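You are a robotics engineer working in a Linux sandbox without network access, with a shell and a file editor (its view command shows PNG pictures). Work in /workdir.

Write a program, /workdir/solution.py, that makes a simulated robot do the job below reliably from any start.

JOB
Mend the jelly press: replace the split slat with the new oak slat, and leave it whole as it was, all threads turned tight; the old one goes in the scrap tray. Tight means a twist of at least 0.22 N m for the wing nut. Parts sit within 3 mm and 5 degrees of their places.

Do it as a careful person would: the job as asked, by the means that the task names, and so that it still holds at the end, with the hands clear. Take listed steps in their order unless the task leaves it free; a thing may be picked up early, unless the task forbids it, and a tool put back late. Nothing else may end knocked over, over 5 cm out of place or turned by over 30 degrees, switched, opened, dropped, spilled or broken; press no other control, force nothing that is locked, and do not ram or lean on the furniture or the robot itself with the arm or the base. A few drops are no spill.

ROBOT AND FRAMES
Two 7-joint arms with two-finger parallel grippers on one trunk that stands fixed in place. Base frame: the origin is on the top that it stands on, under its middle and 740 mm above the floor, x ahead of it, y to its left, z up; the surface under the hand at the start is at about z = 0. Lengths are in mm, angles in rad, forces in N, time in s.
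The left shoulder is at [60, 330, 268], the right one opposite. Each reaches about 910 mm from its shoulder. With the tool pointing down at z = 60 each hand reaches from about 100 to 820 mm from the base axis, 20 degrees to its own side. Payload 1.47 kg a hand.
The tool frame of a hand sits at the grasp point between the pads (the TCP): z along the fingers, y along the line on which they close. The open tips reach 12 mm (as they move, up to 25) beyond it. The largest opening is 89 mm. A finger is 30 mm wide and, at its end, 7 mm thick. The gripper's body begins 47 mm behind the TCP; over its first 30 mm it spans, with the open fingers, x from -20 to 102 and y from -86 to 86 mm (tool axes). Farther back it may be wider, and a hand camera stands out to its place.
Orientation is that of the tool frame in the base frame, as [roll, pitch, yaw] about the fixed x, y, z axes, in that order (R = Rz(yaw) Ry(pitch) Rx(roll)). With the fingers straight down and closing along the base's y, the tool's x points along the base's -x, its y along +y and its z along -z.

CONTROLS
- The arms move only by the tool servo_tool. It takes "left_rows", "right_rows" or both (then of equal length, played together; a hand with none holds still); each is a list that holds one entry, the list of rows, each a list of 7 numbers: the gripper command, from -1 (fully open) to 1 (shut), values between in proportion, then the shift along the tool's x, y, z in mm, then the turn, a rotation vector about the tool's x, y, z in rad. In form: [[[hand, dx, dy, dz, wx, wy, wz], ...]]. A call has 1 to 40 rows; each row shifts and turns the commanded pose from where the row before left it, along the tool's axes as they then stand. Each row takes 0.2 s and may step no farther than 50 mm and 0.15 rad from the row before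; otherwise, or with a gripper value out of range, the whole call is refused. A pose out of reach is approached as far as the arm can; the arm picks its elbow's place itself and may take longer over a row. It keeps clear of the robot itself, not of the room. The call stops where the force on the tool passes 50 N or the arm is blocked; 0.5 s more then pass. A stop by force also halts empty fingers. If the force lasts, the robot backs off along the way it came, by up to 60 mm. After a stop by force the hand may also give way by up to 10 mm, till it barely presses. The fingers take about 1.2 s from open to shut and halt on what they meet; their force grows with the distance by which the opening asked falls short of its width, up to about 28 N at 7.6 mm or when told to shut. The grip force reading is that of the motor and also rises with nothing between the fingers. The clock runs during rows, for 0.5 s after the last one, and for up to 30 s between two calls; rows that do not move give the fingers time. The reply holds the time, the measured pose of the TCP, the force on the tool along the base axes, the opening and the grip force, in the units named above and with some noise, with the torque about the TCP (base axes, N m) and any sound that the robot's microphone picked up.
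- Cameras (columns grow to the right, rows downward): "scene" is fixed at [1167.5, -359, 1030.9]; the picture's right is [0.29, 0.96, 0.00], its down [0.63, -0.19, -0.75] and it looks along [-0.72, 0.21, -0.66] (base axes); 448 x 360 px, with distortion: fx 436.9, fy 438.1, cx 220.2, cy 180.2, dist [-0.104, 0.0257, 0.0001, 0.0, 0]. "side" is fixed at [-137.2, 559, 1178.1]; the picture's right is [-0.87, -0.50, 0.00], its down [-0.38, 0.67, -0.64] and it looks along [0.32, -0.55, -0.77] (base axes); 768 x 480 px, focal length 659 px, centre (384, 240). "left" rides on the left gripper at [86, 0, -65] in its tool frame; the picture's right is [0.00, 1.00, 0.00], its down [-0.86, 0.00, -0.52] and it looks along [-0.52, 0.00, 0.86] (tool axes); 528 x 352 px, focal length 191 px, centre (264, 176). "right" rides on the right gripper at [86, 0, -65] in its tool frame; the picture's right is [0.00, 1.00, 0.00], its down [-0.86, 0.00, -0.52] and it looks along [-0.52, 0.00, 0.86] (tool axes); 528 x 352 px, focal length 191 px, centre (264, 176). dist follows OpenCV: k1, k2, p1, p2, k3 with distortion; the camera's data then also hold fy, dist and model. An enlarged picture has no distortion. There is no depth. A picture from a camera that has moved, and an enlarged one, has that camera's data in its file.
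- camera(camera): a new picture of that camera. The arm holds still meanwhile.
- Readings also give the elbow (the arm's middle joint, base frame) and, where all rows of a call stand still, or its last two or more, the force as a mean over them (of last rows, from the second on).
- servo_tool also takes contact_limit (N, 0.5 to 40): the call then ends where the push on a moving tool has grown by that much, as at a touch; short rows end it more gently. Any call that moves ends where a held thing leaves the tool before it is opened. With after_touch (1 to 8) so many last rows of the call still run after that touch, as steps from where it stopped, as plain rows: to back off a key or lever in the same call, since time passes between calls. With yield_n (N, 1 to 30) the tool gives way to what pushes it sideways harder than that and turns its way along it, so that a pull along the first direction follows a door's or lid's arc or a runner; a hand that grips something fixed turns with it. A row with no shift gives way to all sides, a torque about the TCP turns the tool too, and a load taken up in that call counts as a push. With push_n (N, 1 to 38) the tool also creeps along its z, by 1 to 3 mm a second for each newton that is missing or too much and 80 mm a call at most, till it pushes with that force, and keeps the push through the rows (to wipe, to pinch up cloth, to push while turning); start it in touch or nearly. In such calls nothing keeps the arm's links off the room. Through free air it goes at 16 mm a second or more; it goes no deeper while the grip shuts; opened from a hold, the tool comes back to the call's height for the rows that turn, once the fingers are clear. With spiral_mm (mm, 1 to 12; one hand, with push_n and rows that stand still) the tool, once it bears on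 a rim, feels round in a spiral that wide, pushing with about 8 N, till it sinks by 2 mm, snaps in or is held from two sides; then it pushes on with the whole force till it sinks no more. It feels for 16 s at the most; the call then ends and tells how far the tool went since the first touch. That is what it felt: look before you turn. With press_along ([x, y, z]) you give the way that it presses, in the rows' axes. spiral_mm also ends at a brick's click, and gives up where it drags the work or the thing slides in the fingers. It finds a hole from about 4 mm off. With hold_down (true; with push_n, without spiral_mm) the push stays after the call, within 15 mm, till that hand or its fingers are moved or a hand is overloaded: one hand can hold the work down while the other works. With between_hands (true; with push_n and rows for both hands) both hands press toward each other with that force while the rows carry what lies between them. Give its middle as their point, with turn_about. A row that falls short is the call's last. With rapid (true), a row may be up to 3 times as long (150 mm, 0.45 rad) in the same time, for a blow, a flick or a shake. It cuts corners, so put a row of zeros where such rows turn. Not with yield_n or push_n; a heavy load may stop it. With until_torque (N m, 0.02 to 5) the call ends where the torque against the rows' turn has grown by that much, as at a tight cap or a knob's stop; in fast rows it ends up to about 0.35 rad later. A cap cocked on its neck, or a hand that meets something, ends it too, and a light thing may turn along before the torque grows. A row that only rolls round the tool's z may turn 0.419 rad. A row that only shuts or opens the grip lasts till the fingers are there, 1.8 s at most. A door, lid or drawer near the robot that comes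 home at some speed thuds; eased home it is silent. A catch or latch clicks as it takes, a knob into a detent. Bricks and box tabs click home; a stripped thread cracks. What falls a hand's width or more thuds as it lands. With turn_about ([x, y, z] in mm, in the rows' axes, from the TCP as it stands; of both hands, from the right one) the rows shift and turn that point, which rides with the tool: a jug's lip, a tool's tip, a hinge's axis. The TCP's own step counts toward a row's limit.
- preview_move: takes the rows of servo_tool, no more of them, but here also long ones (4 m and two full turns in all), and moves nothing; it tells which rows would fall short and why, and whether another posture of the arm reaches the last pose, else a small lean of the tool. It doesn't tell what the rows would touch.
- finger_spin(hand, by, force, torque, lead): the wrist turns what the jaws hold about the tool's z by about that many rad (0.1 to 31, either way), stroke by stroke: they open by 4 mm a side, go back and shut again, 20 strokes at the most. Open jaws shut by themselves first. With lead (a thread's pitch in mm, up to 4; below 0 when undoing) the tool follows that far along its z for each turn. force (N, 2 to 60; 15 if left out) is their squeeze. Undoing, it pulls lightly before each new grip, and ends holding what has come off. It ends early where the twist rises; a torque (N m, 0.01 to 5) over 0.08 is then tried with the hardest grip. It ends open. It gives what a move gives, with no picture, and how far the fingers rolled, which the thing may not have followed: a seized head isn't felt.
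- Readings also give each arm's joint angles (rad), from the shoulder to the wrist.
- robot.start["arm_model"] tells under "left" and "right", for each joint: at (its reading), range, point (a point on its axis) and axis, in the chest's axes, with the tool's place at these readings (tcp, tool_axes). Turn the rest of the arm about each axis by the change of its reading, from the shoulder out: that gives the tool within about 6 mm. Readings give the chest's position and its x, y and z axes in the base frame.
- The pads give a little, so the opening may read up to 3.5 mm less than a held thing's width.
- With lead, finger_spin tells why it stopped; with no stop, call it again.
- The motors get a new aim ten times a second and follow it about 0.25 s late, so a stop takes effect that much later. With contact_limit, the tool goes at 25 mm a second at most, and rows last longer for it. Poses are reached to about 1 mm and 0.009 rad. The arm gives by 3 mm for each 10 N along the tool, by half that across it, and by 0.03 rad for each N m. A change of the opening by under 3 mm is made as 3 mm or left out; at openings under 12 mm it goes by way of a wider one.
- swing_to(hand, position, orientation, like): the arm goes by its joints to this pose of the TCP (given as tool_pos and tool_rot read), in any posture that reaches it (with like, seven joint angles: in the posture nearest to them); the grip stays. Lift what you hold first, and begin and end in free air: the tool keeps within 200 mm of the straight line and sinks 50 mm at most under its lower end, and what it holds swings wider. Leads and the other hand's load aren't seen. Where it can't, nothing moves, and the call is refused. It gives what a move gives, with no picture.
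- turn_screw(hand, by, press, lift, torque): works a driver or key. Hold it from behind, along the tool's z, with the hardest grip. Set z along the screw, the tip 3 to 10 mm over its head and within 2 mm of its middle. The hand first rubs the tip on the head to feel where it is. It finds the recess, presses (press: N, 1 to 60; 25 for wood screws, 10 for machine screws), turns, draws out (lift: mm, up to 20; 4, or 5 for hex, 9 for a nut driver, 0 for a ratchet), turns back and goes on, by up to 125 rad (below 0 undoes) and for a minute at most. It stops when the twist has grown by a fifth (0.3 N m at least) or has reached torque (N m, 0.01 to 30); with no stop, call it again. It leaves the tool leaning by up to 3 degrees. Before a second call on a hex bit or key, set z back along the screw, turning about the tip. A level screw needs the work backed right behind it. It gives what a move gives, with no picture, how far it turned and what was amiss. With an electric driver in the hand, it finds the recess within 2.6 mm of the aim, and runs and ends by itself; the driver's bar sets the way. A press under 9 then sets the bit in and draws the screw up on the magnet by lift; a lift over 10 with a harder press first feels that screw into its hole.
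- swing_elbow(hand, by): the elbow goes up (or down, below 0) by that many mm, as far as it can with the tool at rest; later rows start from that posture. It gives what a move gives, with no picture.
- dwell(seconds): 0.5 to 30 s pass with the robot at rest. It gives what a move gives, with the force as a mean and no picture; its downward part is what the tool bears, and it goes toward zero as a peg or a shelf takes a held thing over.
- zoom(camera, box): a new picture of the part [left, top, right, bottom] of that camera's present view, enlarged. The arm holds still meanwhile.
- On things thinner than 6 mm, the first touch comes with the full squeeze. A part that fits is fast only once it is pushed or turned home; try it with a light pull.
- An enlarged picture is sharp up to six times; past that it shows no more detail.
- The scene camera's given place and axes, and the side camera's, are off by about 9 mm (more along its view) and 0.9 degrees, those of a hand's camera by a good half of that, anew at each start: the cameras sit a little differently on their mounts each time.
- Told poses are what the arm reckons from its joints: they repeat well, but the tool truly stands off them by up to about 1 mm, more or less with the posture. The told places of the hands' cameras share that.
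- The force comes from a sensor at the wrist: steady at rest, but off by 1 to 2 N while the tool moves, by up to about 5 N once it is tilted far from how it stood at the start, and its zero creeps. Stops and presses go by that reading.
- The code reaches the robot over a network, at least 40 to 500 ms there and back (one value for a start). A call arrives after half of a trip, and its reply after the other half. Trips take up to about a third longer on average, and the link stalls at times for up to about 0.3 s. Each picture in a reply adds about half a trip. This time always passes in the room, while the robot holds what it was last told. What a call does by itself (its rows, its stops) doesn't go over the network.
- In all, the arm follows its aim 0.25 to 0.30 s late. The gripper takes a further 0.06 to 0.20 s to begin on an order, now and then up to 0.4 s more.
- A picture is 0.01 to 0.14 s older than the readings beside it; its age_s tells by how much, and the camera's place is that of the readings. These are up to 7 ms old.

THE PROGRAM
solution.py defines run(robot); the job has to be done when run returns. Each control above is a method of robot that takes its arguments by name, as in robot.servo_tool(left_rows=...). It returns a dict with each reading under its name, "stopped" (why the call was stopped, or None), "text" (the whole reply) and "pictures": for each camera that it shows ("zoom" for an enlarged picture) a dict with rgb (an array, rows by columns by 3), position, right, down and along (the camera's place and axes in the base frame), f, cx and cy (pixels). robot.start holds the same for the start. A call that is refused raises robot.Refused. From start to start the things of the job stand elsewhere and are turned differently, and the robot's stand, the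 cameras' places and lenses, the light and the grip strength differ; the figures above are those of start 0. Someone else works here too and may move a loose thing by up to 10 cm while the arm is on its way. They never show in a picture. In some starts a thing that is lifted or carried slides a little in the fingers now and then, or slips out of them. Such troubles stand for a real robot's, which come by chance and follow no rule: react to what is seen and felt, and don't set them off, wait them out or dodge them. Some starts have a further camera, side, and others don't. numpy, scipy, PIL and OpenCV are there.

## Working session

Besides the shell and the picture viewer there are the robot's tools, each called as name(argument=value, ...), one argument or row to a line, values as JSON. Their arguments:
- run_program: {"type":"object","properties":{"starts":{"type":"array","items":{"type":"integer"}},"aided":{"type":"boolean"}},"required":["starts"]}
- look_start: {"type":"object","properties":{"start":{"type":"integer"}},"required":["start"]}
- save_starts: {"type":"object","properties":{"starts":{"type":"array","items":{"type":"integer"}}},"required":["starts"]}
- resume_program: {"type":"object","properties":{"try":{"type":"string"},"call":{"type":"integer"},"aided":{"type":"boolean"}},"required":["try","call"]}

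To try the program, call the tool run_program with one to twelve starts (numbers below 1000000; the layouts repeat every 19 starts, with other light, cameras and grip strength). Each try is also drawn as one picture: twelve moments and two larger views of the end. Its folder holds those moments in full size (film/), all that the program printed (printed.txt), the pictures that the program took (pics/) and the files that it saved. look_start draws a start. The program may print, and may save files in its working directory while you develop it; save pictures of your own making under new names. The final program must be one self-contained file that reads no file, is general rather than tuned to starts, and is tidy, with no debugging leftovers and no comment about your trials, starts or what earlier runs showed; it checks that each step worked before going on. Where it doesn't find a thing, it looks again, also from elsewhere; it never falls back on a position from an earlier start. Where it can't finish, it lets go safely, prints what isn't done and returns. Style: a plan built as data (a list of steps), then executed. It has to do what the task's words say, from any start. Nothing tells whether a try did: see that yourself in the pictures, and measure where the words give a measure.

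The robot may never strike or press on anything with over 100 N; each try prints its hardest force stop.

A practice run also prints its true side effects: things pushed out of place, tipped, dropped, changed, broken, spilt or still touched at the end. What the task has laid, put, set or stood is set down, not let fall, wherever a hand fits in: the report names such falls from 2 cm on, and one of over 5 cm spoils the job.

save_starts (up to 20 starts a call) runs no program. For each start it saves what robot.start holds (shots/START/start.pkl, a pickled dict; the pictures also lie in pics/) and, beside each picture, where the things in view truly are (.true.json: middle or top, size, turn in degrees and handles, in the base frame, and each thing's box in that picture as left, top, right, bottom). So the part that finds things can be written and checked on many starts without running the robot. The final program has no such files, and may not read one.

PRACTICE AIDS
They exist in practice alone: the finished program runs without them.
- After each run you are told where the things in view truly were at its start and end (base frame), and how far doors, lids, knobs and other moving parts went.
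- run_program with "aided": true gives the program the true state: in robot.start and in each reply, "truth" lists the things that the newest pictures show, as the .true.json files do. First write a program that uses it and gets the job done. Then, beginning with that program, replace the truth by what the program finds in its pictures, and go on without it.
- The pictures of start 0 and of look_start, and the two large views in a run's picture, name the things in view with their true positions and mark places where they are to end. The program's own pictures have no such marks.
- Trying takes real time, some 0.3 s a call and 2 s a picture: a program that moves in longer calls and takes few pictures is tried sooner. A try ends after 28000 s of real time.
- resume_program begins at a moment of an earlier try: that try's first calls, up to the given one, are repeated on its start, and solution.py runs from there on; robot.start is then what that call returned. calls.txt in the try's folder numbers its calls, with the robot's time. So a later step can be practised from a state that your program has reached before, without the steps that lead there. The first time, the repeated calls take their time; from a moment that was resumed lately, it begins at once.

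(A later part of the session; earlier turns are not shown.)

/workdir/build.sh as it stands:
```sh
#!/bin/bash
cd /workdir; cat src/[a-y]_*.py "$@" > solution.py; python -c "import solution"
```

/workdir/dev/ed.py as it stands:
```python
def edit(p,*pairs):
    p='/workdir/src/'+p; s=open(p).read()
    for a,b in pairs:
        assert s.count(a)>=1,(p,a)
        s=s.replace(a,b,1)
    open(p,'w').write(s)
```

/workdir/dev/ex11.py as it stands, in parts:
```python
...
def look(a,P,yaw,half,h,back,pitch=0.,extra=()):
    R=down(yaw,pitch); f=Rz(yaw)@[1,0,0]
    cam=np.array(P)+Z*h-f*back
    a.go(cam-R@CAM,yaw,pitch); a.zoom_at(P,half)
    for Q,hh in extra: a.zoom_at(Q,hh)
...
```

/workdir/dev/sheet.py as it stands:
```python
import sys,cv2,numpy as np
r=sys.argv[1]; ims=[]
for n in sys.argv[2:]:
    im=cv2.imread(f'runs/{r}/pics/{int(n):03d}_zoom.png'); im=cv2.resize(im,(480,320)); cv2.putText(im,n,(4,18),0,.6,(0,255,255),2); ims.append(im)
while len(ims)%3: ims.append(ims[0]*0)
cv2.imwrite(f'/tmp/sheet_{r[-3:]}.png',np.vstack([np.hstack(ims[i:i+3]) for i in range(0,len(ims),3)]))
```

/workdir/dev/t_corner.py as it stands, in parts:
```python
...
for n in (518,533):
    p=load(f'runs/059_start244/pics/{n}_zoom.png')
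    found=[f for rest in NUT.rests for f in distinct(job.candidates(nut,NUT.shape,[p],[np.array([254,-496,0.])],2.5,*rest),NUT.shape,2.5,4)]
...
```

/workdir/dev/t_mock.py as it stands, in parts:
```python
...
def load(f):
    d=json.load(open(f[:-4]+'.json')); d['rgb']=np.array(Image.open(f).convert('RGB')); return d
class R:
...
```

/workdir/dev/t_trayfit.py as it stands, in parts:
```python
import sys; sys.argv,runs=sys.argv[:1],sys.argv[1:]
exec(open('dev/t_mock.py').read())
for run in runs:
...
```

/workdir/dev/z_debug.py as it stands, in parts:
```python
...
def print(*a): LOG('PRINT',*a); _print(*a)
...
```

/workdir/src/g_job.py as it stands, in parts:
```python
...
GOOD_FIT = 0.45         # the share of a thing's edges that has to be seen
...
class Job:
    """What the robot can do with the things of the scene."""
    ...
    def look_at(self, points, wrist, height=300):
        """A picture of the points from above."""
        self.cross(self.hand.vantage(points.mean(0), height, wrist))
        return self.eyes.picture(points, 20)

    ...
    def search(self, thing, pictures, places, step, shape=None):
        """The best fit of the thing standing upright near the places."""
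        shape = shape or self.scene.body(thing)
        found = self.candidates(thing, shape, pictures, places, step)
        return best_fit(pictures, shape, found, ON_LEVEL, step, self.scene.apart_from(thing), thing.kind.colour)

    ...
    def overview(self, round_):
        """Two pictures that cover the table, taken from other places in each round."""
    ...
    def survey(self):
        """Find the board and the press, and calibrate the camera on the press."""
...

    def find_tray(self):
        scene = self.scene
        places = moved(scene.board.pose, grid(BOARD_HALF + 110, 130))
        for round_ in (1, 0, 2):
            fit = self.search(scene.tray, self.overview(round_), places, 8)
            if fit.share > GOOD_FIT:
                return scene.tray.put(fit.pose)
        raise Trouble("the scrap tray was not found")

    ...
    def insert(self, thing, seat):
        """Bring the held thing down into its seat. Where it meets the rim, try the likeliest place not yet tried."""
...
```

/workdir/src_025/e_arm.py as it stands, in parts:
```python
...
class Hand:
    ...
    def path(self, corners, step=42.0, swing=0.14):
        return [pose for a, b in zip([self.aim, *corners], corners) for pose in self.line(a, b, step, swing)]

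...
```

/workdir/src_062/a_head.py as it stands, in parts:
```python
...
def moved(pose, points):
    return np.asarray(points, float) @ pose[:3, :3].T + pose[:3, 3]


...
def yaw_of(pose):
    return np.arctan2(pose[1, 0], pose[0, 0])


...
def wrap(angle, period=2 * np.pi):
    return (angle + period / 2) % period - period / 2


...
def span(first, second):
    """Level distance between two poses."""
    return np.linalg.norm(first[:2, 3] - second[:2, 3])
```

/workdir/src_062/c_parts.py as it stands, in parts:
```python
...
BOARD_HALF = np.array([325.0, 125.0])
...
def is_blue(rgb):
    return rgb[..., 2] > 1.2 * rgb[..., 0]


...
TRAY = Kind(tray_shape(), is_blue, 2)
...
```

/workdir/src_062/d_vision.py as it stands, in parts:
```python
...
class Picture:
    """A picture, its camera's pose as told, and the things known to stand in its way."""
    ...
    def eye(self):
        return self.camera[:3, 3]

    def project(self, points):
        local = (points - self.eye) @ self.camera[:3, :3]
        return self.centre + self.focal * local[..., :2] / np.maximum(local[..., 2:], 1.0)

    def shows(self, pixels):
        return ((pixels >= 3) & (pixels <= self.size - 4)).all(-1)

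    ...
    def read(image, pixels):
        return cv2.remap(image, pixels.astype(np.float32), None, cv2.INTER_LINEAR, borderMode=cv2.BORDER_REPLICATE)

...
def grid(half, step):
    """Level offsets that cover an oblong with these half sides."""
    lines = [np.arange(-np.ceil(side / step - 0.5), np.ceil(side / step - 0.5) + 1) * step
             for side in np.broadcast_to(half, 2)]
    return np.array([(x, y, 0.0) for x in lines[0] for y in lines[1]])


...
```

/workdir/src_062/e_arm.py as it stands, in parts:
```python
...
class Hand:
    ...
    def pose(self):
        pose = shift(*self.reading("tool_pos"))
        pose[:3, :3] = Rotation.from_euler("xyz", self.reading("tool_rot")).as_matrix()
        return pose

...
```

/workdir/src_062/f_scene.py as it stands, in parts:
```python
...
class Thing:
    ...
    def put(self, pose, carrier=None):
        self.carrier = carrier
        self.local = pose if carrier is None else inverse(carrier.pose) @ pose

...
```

View /tmp/tf_329.png

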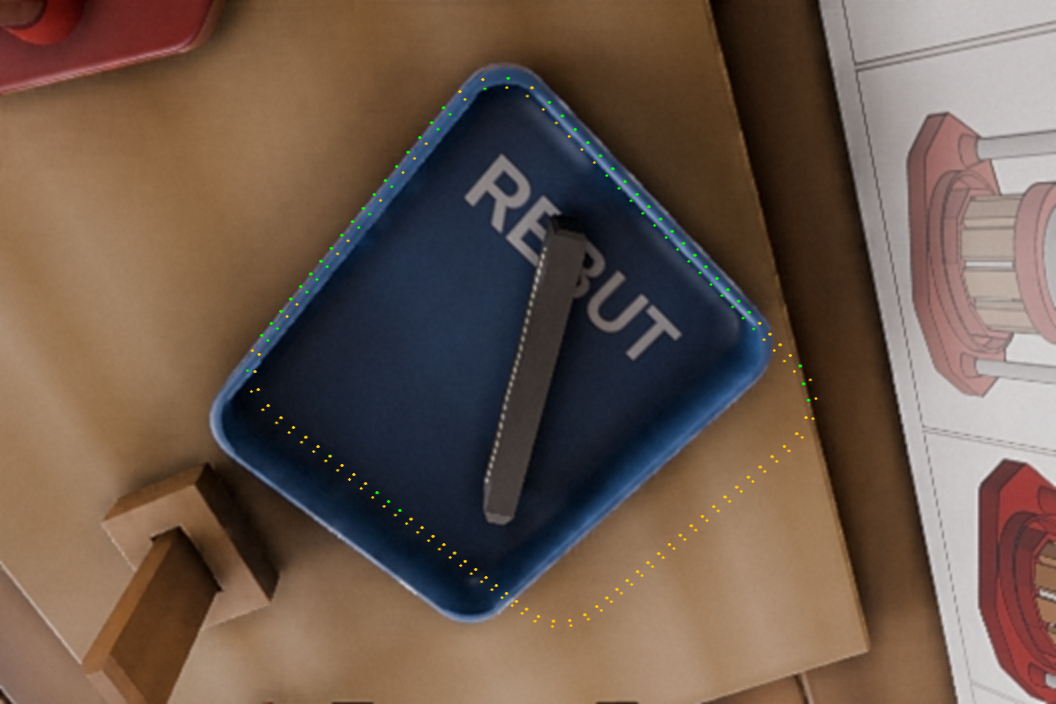

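```bash
cd /workdir && cat > dev/t_trayfit2.py <<'E'
import sys; sys.argv,runs=sys.argv[:1],sys.argv[1:]
exec(open('dev/t_mock.py').read())
for run in runs:
    job=Job(R(run)); sc=job.scene
    try:
        job.survey()
        places = moved(sc.board.pose, grid(BOARD_HALF + 110, 130))
        g=job.search(sc.tray, job.overview(1), places, 8)
    except Exception as e: print(run,'ERR',e); continue
    out=['%s y%.0f %.2f/%.2f'%(np.round(g.pose[:2,3]),np.degrees(wrap(yaw_of(g.pose),np.pi)),g.share,g.weakest)]
    for f in job.robot.files:
        if 'zoom' not in f: continue
        d=load(f); p=Picture(d,job.eyes.mount)
        if is_blue(p.rgb).mean()<0.09 or not p.shows(p.project(moved(g.pose,TRAY.shape.points))).all(): continue
        for step in (4,6):
            t=time.time(); fit=job.search(sc.tray,[p],[g.pose[:3,3]],step)
            out.append('| %s s%d d%.0f y%.0f %.2f/%.2f %.1fs'%(f[-12:-9],step,span(fit.pose,g.pose),np.degrees(wrap(yaw_of(fit.pose),np.pi)),fit.share,fit.weakest,time.time()-t))
        break
    print(run[5:],*out,flush=True)
E
(python dev/t_trayfit2.py runs/062_start* runs/059_start* > /tmp/a.txt &  python dev/t_trayfit2.py runs/047_start* runs/044_start* > /tmp/b.txt; wait); cat /tmp/a.txt /tmp/b.txt
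```

```text
062_start260 [ 370. -229.] y-11 0.75/0.72 | 331 s4 d1 y-11 0.56/0.49 0.6s | 331 s6 d2 y-11 0.71/0.62 0.4s
062_start261 [ 379. -145.] y-4 0.74/0.66 | 325 s4 d3 y-5 0.70/0.67 0.7s | 325 s6 d1 y-5 0.60/0.58 0.4s
062_start262 [ 354. -294.] y-6 0.72/0.67 | 334 s4 d3 y-4 0.54/0.46 0.6s | 334 s6 d3 y-2 0.70/0.61 0.4s
062_start263 [ 447. -341.] y-65 0.78/0.72 | 315 s4 d18 y25 0.64/0.59 0.6s | 315 s6 d18 y25 0.65/0.59 0.4s
062_start264 [ 312. -226.] y-2 0.69/0.67 | 334 s4 d1 y-3 0.64/0.57 0.6s | 334 s6 d2 y-1 0.48/0.46 0.4s
062_start265 [ 414. -129.] y4 0.72/0.70 | 328 s4 d3 y3 0.68/0.65 0.6s | 328 s6 d2 y2 0.56/0.52 0.4s
062_start266 [ 349. -180.] y6 0.69/0.68 | 337 s4 d1 y5 0.66/0.60 0.6s | 337 s6 d1 y5 0.66/0.60 0.4s
062_start267 [ 435. -320.] y28 0.79/0.74 | 335 s4 d5 y28 0.62/0.56 0.5s | 335 s6 d5 y28 0.65/0.57 0.4s
062_start268 [ 311. -234.] y78 0.68/0.64 | 338 s4 d4 y78 0.68/0.62 0.6s | 338 s6 d5 y78 0.72/0.65 0.4s
062_start269 [ 322. -220.] y1 0.72/0.68 | 342 s4 d3 y1 0.72/0.65 0.6s | 342 s6 d2 y0 0.71/0.63 0.4s
062_start270 [ 374. -334.] y-5 0.64/0.48 | 323 s4 d4 y-5 0.69/0.66 0.6s | 323 s6 d5 y-5 0.69/0.63 0.4s
062_start271 [ 417. -152.] y44 0.76/0.74 | 190 s4 d1 y43 0.75/0.70 0.6s | 190 s6 d1 y43 0.75/0.70 0.4s
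059_start236 [ 313. -112.] y-55 0.87/0.80 | 315 s4 d5 y-55 0.63/0.46 0.6s | 315 s6 d1 y-55 0.63/0.47 0.4s
059_start237 [ 387. -146.] y-67 0.74/0.69 | 354 s4 d4 y-67 0.59/0.40 0.6s | 354 s6 d2 y-67 0.59/0.39 0.4s
059_start238 [-27.  13.] y87 0.31/0.22
059_start239 [ 426. -237.] y2 0.69/0.67 | 142 s4 d5 y0 0.56/0.51 0.8s | 142 s6 d4 y0 0.49/0.47 0.5s
059_start240 [ 373. -232.] y65 0.78/0.73 | 341 s4 d1 y64 0.60/0.41 0.6s | 341 s6 d1 y64 0.61/0.43 0.4s
059_start241 [ 369. -230.] y-12 0.68/0.67 | 325 s4 d1 y-11 0.65/0.59 0.6s | 325 s6 d1 y-11 0.65/0.59 0.4s
059_start242 [ 380. -147.] y-5 0.74/0.72 | 322 s4 d3 y-5 0.62/0.60 0.6s | 322 s6 d1 y-5 0.61/0.51 0.4s
059_start243 [ 355. -290.] y-3 0.73/0.70 | 315 s4 d1 y-2 0.66/0.64 0.6s | 315 s6 d1 y-2 0.66/0.64 0.4s
059_start244 [ 447. -340.] y-65 0.73/0.66 | 339 s4 d17 y25 0.71/0.68 0.5s | 339 s6 d17 y25 0.71/0.68 0.3s
059_start245 [ 304. -238.] y87 0.73/0.66 | 241 s4 d24 y-18 0.35/0.32 0.5s | 241 s6 d23 y-16 0.32/0.30 0.4s
059_start246 [ 412. -127.] y3 0.73/0.66 | 328 s4 d1 y3 0.68/0.65 0.5s | 328 s6 d1 y2 0.54/0.51 0.4s
059_start247 [ 347. -182.] y5 0.80/0.79 | 347 s4 d1 y5 0.66/0.61 0.5s | 347 s6 d1 y5 0.66/0.61 0.4s
047_start224 [ 355. -291.] y1 0.67/0.63 | 327 s4 d1 y-0 0.53/0.51 0.6s | 327 s6 d1 y-2 0.53/0.47 0.4s
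047_start225 [ 448. -340.] y-64 0.75/0.65 | 340 s4 d17 y25 0.74/0.69 0.6s | 340 s6 d18 y25 0.66/0.63 0.4s
047_start226 [ 314. -226.] y-2 0.67/0.64 | 342 s4 d3 y-3 0.68/0.60 0.6s | 342 s6 d2 y-3 0.68/0.66 0.4s
047_start227 [ 413. -129.] y3 0.73/0.71 | 256 s4 d2 y3 0.69/0.64 0.6s | 256 s6 d2 y3 0.69/0.64 0.4s
047_start228 [ 348. -182.] y5 0.72/0.69 | 339 s4 d3 y5 0.65/0.52 0.6s | 339 s6 d3 y7 0.59/0.55 0.4s
047_start229 [ 435. -319.] y28 0.79/0.74 | 323 s4 d3 y28 0.68/0.61 0.7s | 323 s6 d4 y26 0.51/0.44 0.4s
047_start230 [ 308. -235.] y77 0.76/0.74 | 334 s4 d5 y77 0.71/0.70 0.5s | 334 s6 d5 y77 0.71/0.70 0.4s
047_start231 [ 321. -219.] y-2 0.74/0.72 | 348 s4 d1 y0 0.65/0.62 0.6s | 348 s6 d1 y0 0.65/0.62 0.4s
047_start232 [ 382. -340.] y84 0.68/0.54 | 330 s4 d12 y-5 0.64/0.54 0.6s | 330 s6 d13 y-5 0.71/0.67 0.4s
047_start233 [ 416. -153.] y44 0.81/0.77 | 347 s4 d1 y45 0.51/0.45 0.6s | 347 s6 d1 y45 0.52/0.45 0.4s
047_start234 [ 312. -312.] y90 0.77/0.71 | 254 s4 d21 y-88 0.33/0.30 0.5s | 254 s6 d17 y0 0.42/0.35 0.4s
047_start235 [ 382. -299.] y-2 0.65/0.62 | 327 s4 d3 y-6 0.71/0.66 0.6s | 327 s6 d1 y-6 0.71/0.70 0.4s
044_start212 [ 321. -217.] y-0 0.77/0.69 | 031 s4 d1 y1 0.57/0.51 0.6s | 031 s6 d1 y1 0.57/0.51 0.3s
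044_start213 [ 382. -341.] y85 0.64/0.56 | 371 s4 d13 y-5 0.62/0.53 0.7s | 371 s6 d15 y-5 0.76/0.75 0.4s
044_start214 [ 424. -148.] y44 0.71/0.67 | 335 s4 d4 y43 0.56/0.43 1.0s | 335 s6 d5 y43 0.57/0.48 0.8s
044_start215 [ 319. -298.] y4 0.69/0.65 | 259 s4 d1 y0 0.32/0.27 0.5s | 259 s6 d13 y0 0.32/0.27 0.4s
044_start216 [ 379. -298.] y-6 0.76/0.71 | 341 s4 d0 y-6 0.64/0.58 0.6s | 341 s6 d0 y-6 0.64/0.58 0.4s
044_start217 [ 311. -111.] y-55 0.76/0.70 | 318 s4 d4 y-54 0.59/0.39 0.6s | 318 s6 d2 y-55 0.60/0.46 0.4s
044_start218 [ 388. -148.] y-67 0.79/0.77 | 344 s4 d5 y-68 0.42/0.34 0.6s | 344 s6 d4 y-67 0.59/0.40 0.4s
044_start219 [0. 0.] y0 0.00/0.00
044_start220 [ 423. -231.] y0 0.63/0.54 | 147 s4 d3 y1 0.50/0.41 0.5s | 147 s6 d3 y1 0.50/0.41 0.3s
044_start221 [ 373. -231.] y65 0.73/0.72 | 345 s4 d1 y64 0.69/0.65 0.5s | 345 s6 d1 y64 0.69/0.65 0.4s
044_start222 [ 369. -229.] y-12 0.63/0.60 | 336 s4 d1 y-11 0.66/0.62 0.6s | 336 s6 d1 y-12 0.55/0.52 0.4s
044_start223 [ 381. -146.] y-4 0.78/0.71 | 331 s4 d3 y-5 0.78/0.74 0.6s | 331 s6 d2 y-5 0.64/0.62 0.4s
```

```bash
cd /workdir && cat > dev/t_trayfit2.py <<'E'
import sys; sys.argv,runs=sys.argv[:1],sys.argv[1:]
exec(open('dev/t_mock.py').read())
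for run in runs:
    job=Job(R(run)); sc=job.scene
    try:
        job.survey(); job.find_tray(); g=sc.tray.pose
    except Exception as e: print(run,'ERR',e); continue
    out=['%s y%.0f'%(np.round(g[:2,3]),np.degrees(wrap(yaw_of(g),np.pi)))]; ps=[]
    for f in job.robot.files:
        if 'zoom' not in f: continue
        d=load(f); p=Picture(d,job.eyes.mount)
        if is_blue(p.rgb).mean()<0.09 or not p.shows(p.project(moved(g,TRAY.shape.points))).all() or np.linalg.norm(p.eye[:2]-g[:2,3])>200 or p.eye[2]>290: continue
        ps.append(p); out.append(f[-12:-9])
        if len(ps)==2: break
    if not ps: print(run,'none'); continue
    for step in (3,4,6):
        t=time.time(); fit=job.search(sc.tray,ps,[g[:3,3]],step)
        out.append('| s%d d%.0f y%.0f %.2f/%.2f'%(step,span(fit.pose,g),np.degrees(wrap(yaw_of(fit.pose),np.pi)),fit.share,fit.weakest))
    print(run[5:],*out,flush=True)
E
(python dev/t_trayfit2.py runs/062_start* runs/059_start* > /tmp/a.txt &  python dev/t_trayfit2.py runs/047_start* runs/044_start* > /tmp/b.txt; wait); cat /tmp/a.txt /tmp/b.txt
```

```text
Still running in the background as job /tmp/bash_jobs.1000/4b365f4bf839 (pid 15837).
```

```bash
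sleep 60; cat /tmp/a.txt /tmp/b.txt
```

```text
062_start260 [ 370. -229.] y-11 343 345 | s3 d3 y-11 0.71/0.58 | s4 d1 y-11 0.73/0.62 | s6 d1 y-11 0.73/0.62
062_start261 [ 379. -145.] y-4 325 337 | s3 d4 y-5 0.72/0.64 | s4 d3 y-4 0.66/0.62 | s6 d1 y-5 0.69/0.65
062_start262 [ 354. -294.] y-6 346 348 | s3 d3 y-3 0.54/0.46 | s4 d3 y-3 0.68/0.61 | s6 d2 y-3 0.74/0.70
062_start263 [ 447. -341.] y-65 329 331 | s3 d17 y25 0.64/0.55 | s4 d18 y25 0.61/0.53 | s6 d18 y25 0.61/0.53
062_start264 [ 312. -226.] y-2 347 349 | s3 d3 y-3 0.65/0.56 | s4 d1 y-3 0.67/0.60 | s6 d1 y-3 0.67/0.60
062_start265 [ 414. -129.] y4 340 342 | s3 d3 y3 0.64/0.56 | s4 d2 y3 0.68/0.59 | s6 d2 y3 0.68/0.59
062_start266 [ 349. -180.] y6 349 351 | s3 d3 y5 0.75/0.69 | s4 d1 y5 0.74/0.67 | s6 d1 y5 0.74/0.67
062_start267 [ 435. -320.] y28 346 349 | s3 d5 y28 0.57/0.48 | s4 d6 y28 0.54/0.48 | s6 d6 y28 0.53/0.48
062_start268 [ 311. -234.] y78 350 352 | s3 d3 y78 0.70/0.61 | s4 d5 y78 0.76/0.71 | s6 d5 y78 0.76/0.71
062_start269 [ 322. -220.] y1 342 355 | s3 d4 y0 0.80/0.75 | s4 d3 y0 0.71/0.62 | s6 d2 y0 0.70/0.64
062_start270 [ 374. -334.] y-5 335 337 | s3 d6 y-5 0.69/0.60 | s4 d5 y-5 0.63/0.51 | s6 d6 y-5 0.69/0.60
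062_start271 [ 417. -152.] y44 493 495 | s3 d1 y43 0.71/0.66 | s4 d1 y43 0.72/0.67 | s6 d1 y43 0.71/0.67
059_start236 [ 313. -112.] y-55 327 329 | s3 d4 y-55 0.73/0.64 | s4 d4 y-55 0.73/0.65 | s6 d4 y-53 0.60/0.56
059_start237 [ 387. -146.] y-67 366 368 | s3 d3 y-68 0.51/0.45 | s4 d3 y-68 0.48/0.45 | s6 d2 y-67 0.60/0.44
059_start238 [ 334. -352.] y36 366 368 | s3 d4 y36 0.63/0.52 | s4 d2 y36 0.75/0.69 | s6 d1 y36 0.71/0.63
059_start239 [ 426. -237.] y2 342 344 | s3 d5 y0 0.74/0.70 | s4 d5 y0 0.74/0.71 | s6 d7 y0 0.60/0.40
059_start240 [ 373. -232.] y65 341 352 | s3 d1 y64 0.72/0.63 | s4 d1 y64 0.67/0.56 | s6 d1 y64 0.68/0.56
059_start241 [ 369. -230.] y-12 325 337 | s3 d3 y-11 0.66/0.61 | s4 d1 y-11 0.61/0.52 | s6 d1 y-11 0.61/0.52
059_start242 [ 380. -147.] y-5 334 336 | s3 d3 y-5 0.72/0.68 | s4 d3 y-5 0.72/0.68 | s6 d2 y-5 0.78/0.76
059_start243 [ 355. -290.] y-3 315 326 | s3 d0 y-2 0.69/0.56 | s4 d0 y-2 0.69/0.57 | s6 d0 y-2 0.69/0.56
059_start244 [ 447. -340.] y-65 339 351 | s3 d16 y23 0.51/0.46 | s4 d17 y27 0.50/0.47 | s6 d17 y25 0.73/0.69
059_start245 [ 304. -238.] y87 354 356 | s3 d17 y-3 0.71/0.65 | s4 d15 y-3 0.78/0.75 | s6 d15 y-5 0.49/0.45
047_start224 [ 355. -291.] y1 339 341 | s3 d1 y-3 0.52/0.47 | s4 d1 y-0 0.52/0.50 | s6 d1 y-4 0.51/0.47
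047_start225 [ 448. -340.] y-64 359 | s3 d18 y25 0.47/0.42 | s4 d18 y25 0.48/0.42 | s6 d20 y25 0.46/0.38
047_start226 [ 314. -226.] y-2 355 357 | s3 d3 y-3 0.66/0.60 | s4 d3 y-3 0.63/0.57 | s6 d2 y-3 0.62/0.54
047_start227 [ 413. -129.] y3 419 421 | s3 d3 y3 0.76/0.73 | s4 d4 y3 0.73/0.71 | s6 d2 y3 0.74/0.70
047_start228 [ 348. -182.] y5 351 353 | s3 d3 y5 0.67/0.61 | s4 d1 y5 0.67/0.57 | s6 d1 y5 0.67/0.57
047_start229 [ 435. -319.] y28 334 337 | s3 d3 y28 0.63/0.57 | s4 d3 y28 0.72/0.64 | s6 d2 y26 0.54/0.51
047_start230 [ 308. -235.] y77 346 348 | s3 d3 y77 0.71/0.66 | s4 d4 y76 0.56/0.50 | s6 d5 y79 0.63/0.56
047_start231 [ 321. -219.] y-2 360 363 | s3 d0 y0 0.67/0.57 | s4 d0 y0 0.67/0.57 | s6 d0 y0 0.67/0.56
047_start232 [ 382. -340.] y84 349 351 | s3 d13 y-7 0.48/0.37 | s4 d14 y-5 0.60/0.56 | s6 d13 y-5 0.69/0.65
047_start233 [ 416. -153.] y44 359 361 | s3 d1 y43 0.62/0.54 | s4 d1 y44 0.57/0.53 | s6 d2 y44 0.58/0.55
047_start234 [ 312. -312.] y90 363 365 | s3 d17 y0 0.66/0.62 | s4 d17 y-0 0.69/0.65 | s6 d18 y2 0.51/0.45
047_start235 [ 382. -299.] y-2 327 340 | s3 d4 y-6 0.76/0.70 | s4 d3 y-6 0.74/0.72 | s6 d2 y-6 0.73/0.71
044_start212 [ 321. -217.] y-0 350 352 | s3 d1 y0 0.62/0.53 | s4 d1 y0 0.62/0.53 | s6 d1 y0 0.62/0.53
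044_start213 [ 382. -341.] y85 389 391 | s3 d13 y-5 0.68/0.58 | s4 d14 y-5 0.63/0.54 | s6 d15 y-5 0.64/0.58
044_start214 [ 424. -148.] y44 346 349 | s3 d4 y43 0.47/0.37 | s4 d5 y45 0.43/0.39 | s6 d4 y43 0.53/0.38
044_start215 [ 319. -298.] y4 259 366 | s3 d3 y0 0.46/0.41 | s4 d1 y0 0.51/0.46 | s6 d1 y0 0.51/0.46
044_start216 [ 379. -298.] y-6 354 356 | s3 d1 y-6 0.66/0.62 | s4 d1 y-6 0.66/0.62 | s6 d1 y-6 0.67/0.62
044_start217 [ 311. -111.] y-55 330 332 | s3 d3 y-54 0.50/0.41 | s4 d4 y-55 0.58/0.43 | s6 d2 y-54 0.61/0.46
044_start218 [ 388. -148.] y-67 356 358 | s3 d5 y-66 0.54/0.37 | s4 d5 y-66 0.54/0.37 | s6 d6 y-67 0.45/0.39
044_start219 [ 333. -354.] y36 351 353 | s3 d1 y36 0.69/0.61 | s4 d1 y36 0.69/0.61 | s6 d1 y36 0.69/0.61
044_start220 [ 423. -231.] y0 353 355 | s3 d4 y0 0.71/0.68 | s4 d4 y0 0.71/0.68 | s6 d2 y0 0.73/0.62
044_start221 [ 373. -231.] y65 357 359 | s3 d1 y64 0.75/0.70 | s4 d1 y64 0.75/0.70 | s6 d1 y64 0.75/0.70
```

```bash
cd /workdir && python - <<'E'
import sys; sys.path.insert(0,'dev')
from ed import edit
edit('g_job.py',("""    def find_tray(self):
        scene = self.scene
""","""    def find_tray(self):
        \"\"\"From afar the tray's length may pass for its width, so it gets a closer look.\"\"\"
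        scene = self.scene
"""),("""            fit = self.search(scene.tray, self.overview(round_), places, 8)
            if fit.share > GOOD_FIT:
                return scene.tray.put(fit.pose)
""","""            glimpse = self.search(scene.tray, self.overview(round_), places, 8)
            if glimpse.share > GOOD_FIT:
                points = moved(glimpse.pose, TRAY.shape.points)
                pictures = [self.look_at(points, wrist) for wrist in (-1.2, 0.4)]
                fit = self.search(scene.tray, pictures, [points.mean(0)], 4)
                if fit.share > 0.35:
                    return scene.tray.put(fit.pose)
"""))
E
./build.sh; ls runs/062_start271/pics | grep png | tr '\n' ' ' | sed 's/_zoom.png//g'
```

```text
000_left.png 000_right.png 000_scene.png 000_side.png 005_right.png 008_right.png 012 015 017 020 025_right.png 029_right.png 032 038 148 150 152 155 157 160 162 164 167 169 172 174 177 179 181 184 186 188 190 192 195 207 209 211 214 216 222 238 246 250 264 273 278 290 298 302 392 400 406 415 423 429 436 444 449 459 467 469 474 482 483 493 495 500 509 510 516 521 526 535 536 546 551 559 560 571 576 585 586 596 602 611 612 618 625 719 724 732 733 746 837 839 
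```

View /workdir/runs/062_start271/film.png

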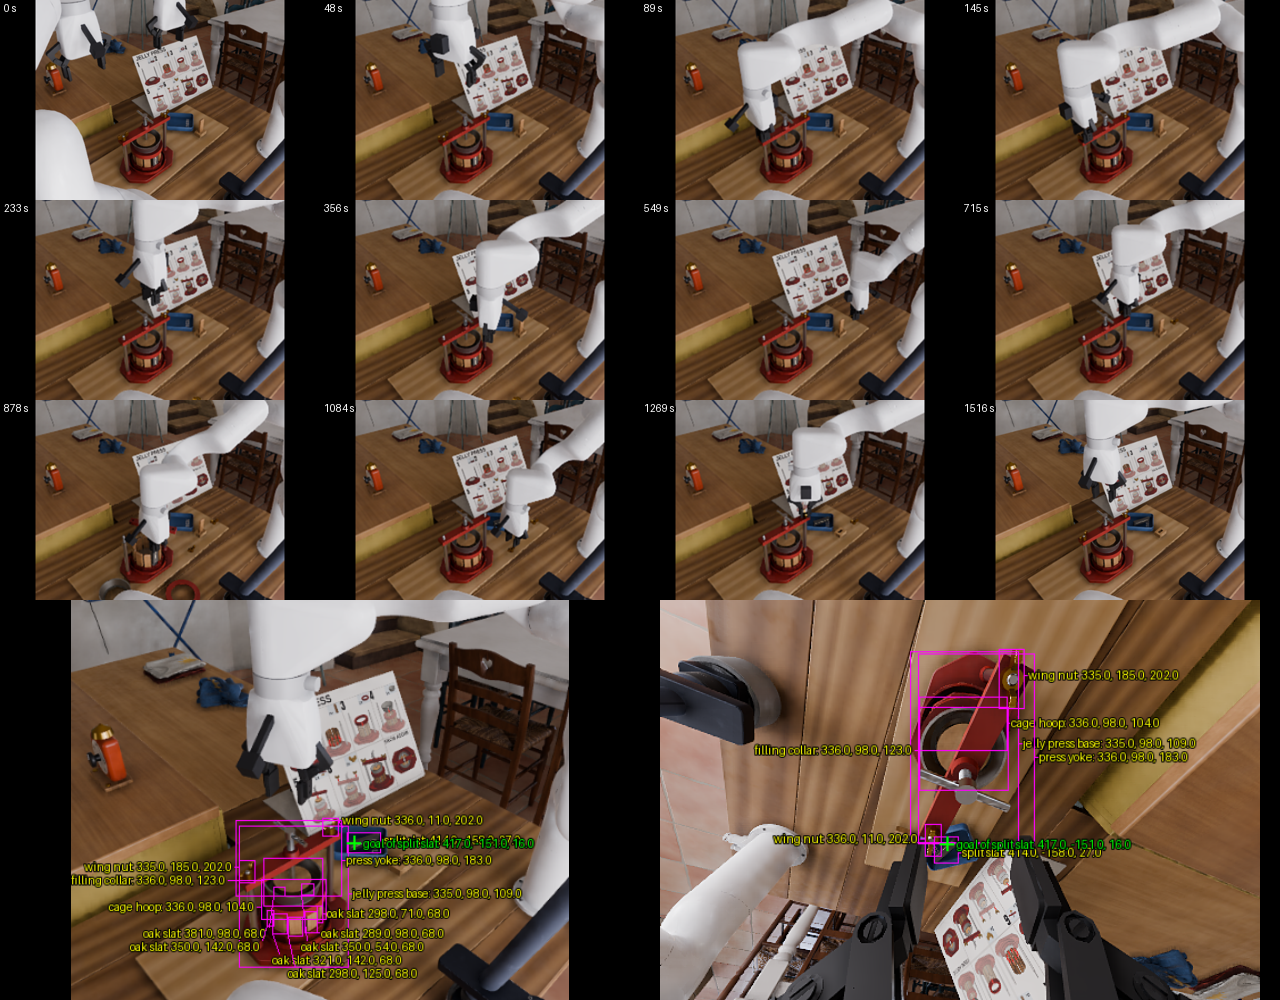

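```bash
cd /workdir && python dev/sheet.py 062_start271 148 150 152 155 157 160 162 164 167 169 172 174 177 179 181 184 186 207
```

```text
(no output)
```

View /tmp/sheet_271.png

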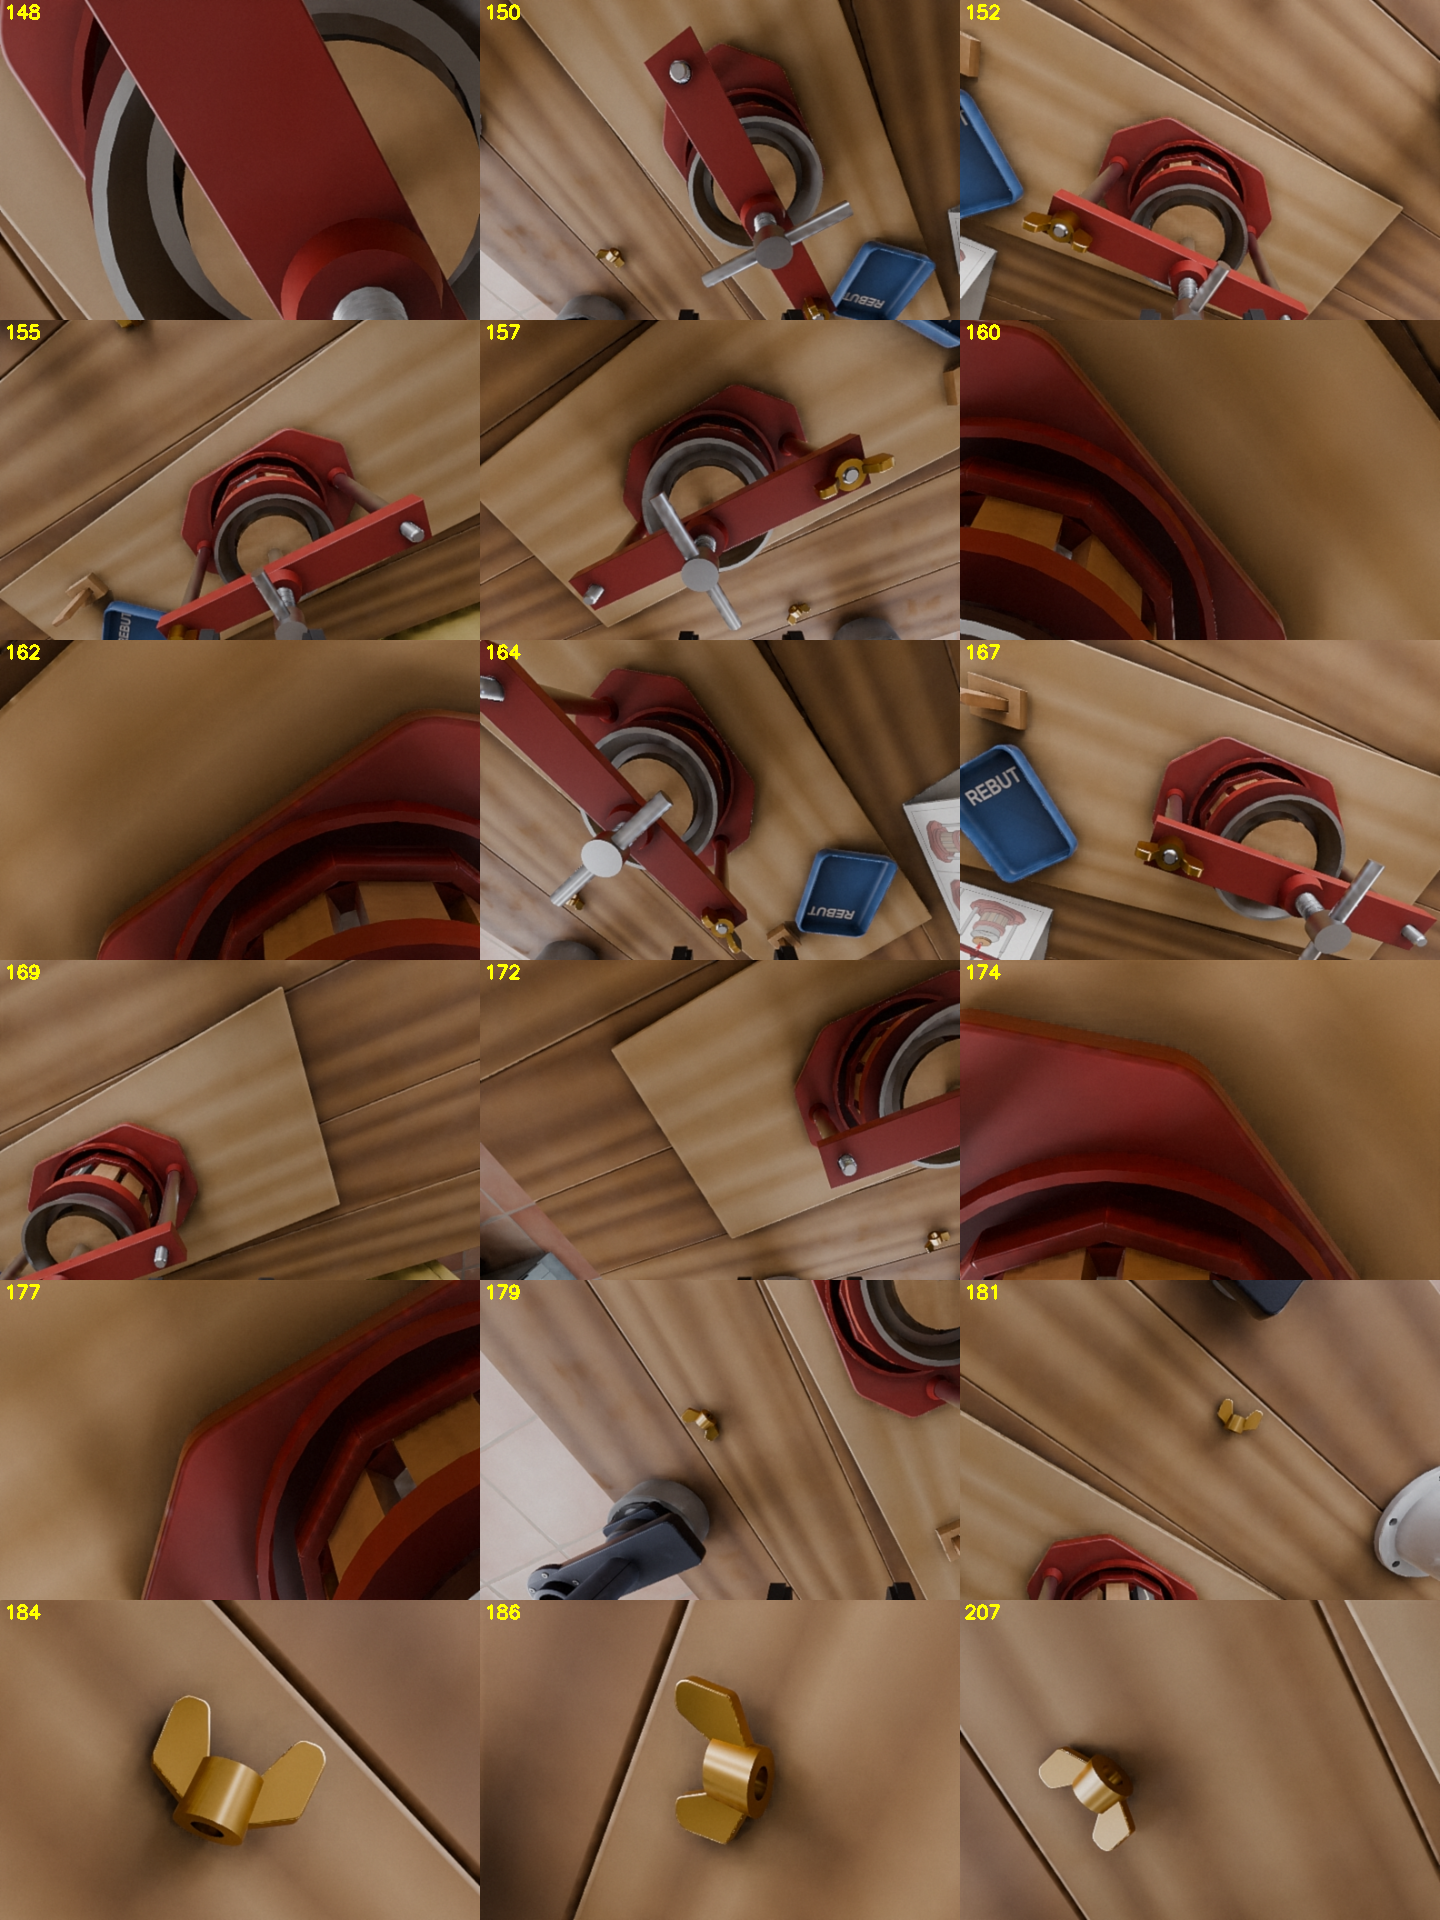

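```bash
cd /workdir && ./build.sh && python dev/lint.py && cp solution.py clean_063.py && cp -r src src_063 && diff clean_062.py solution.py
```

```text
1296a1297
>         """From afar the tray's length may pass for its width, so it gets a closer look."""
1300,1302c1301,1307
<             fit = self.search(scene.tray, self.overview(round_), places, 8)
<             if fit.share > GOOD_FIT:
<                 return scene.tray.put(fit.pose)
---
>             glimpse = self.search(scene.tray, self.overview(round_), places, 8)
>             if glimpse.share > GOOD_FIT:
>                 points = moved(glimpse.pose, TRAY.shape.points)
>                 pictures = [self.look_at(points, wrist) for wrist in (-1.2, 0.4)]
>                 fit = self.search(scene.tray, pictures, [points.mean(0)], 4)
>                 if fit.share > 0.35:
>                     return scene.tray.put(fit.pose)
```

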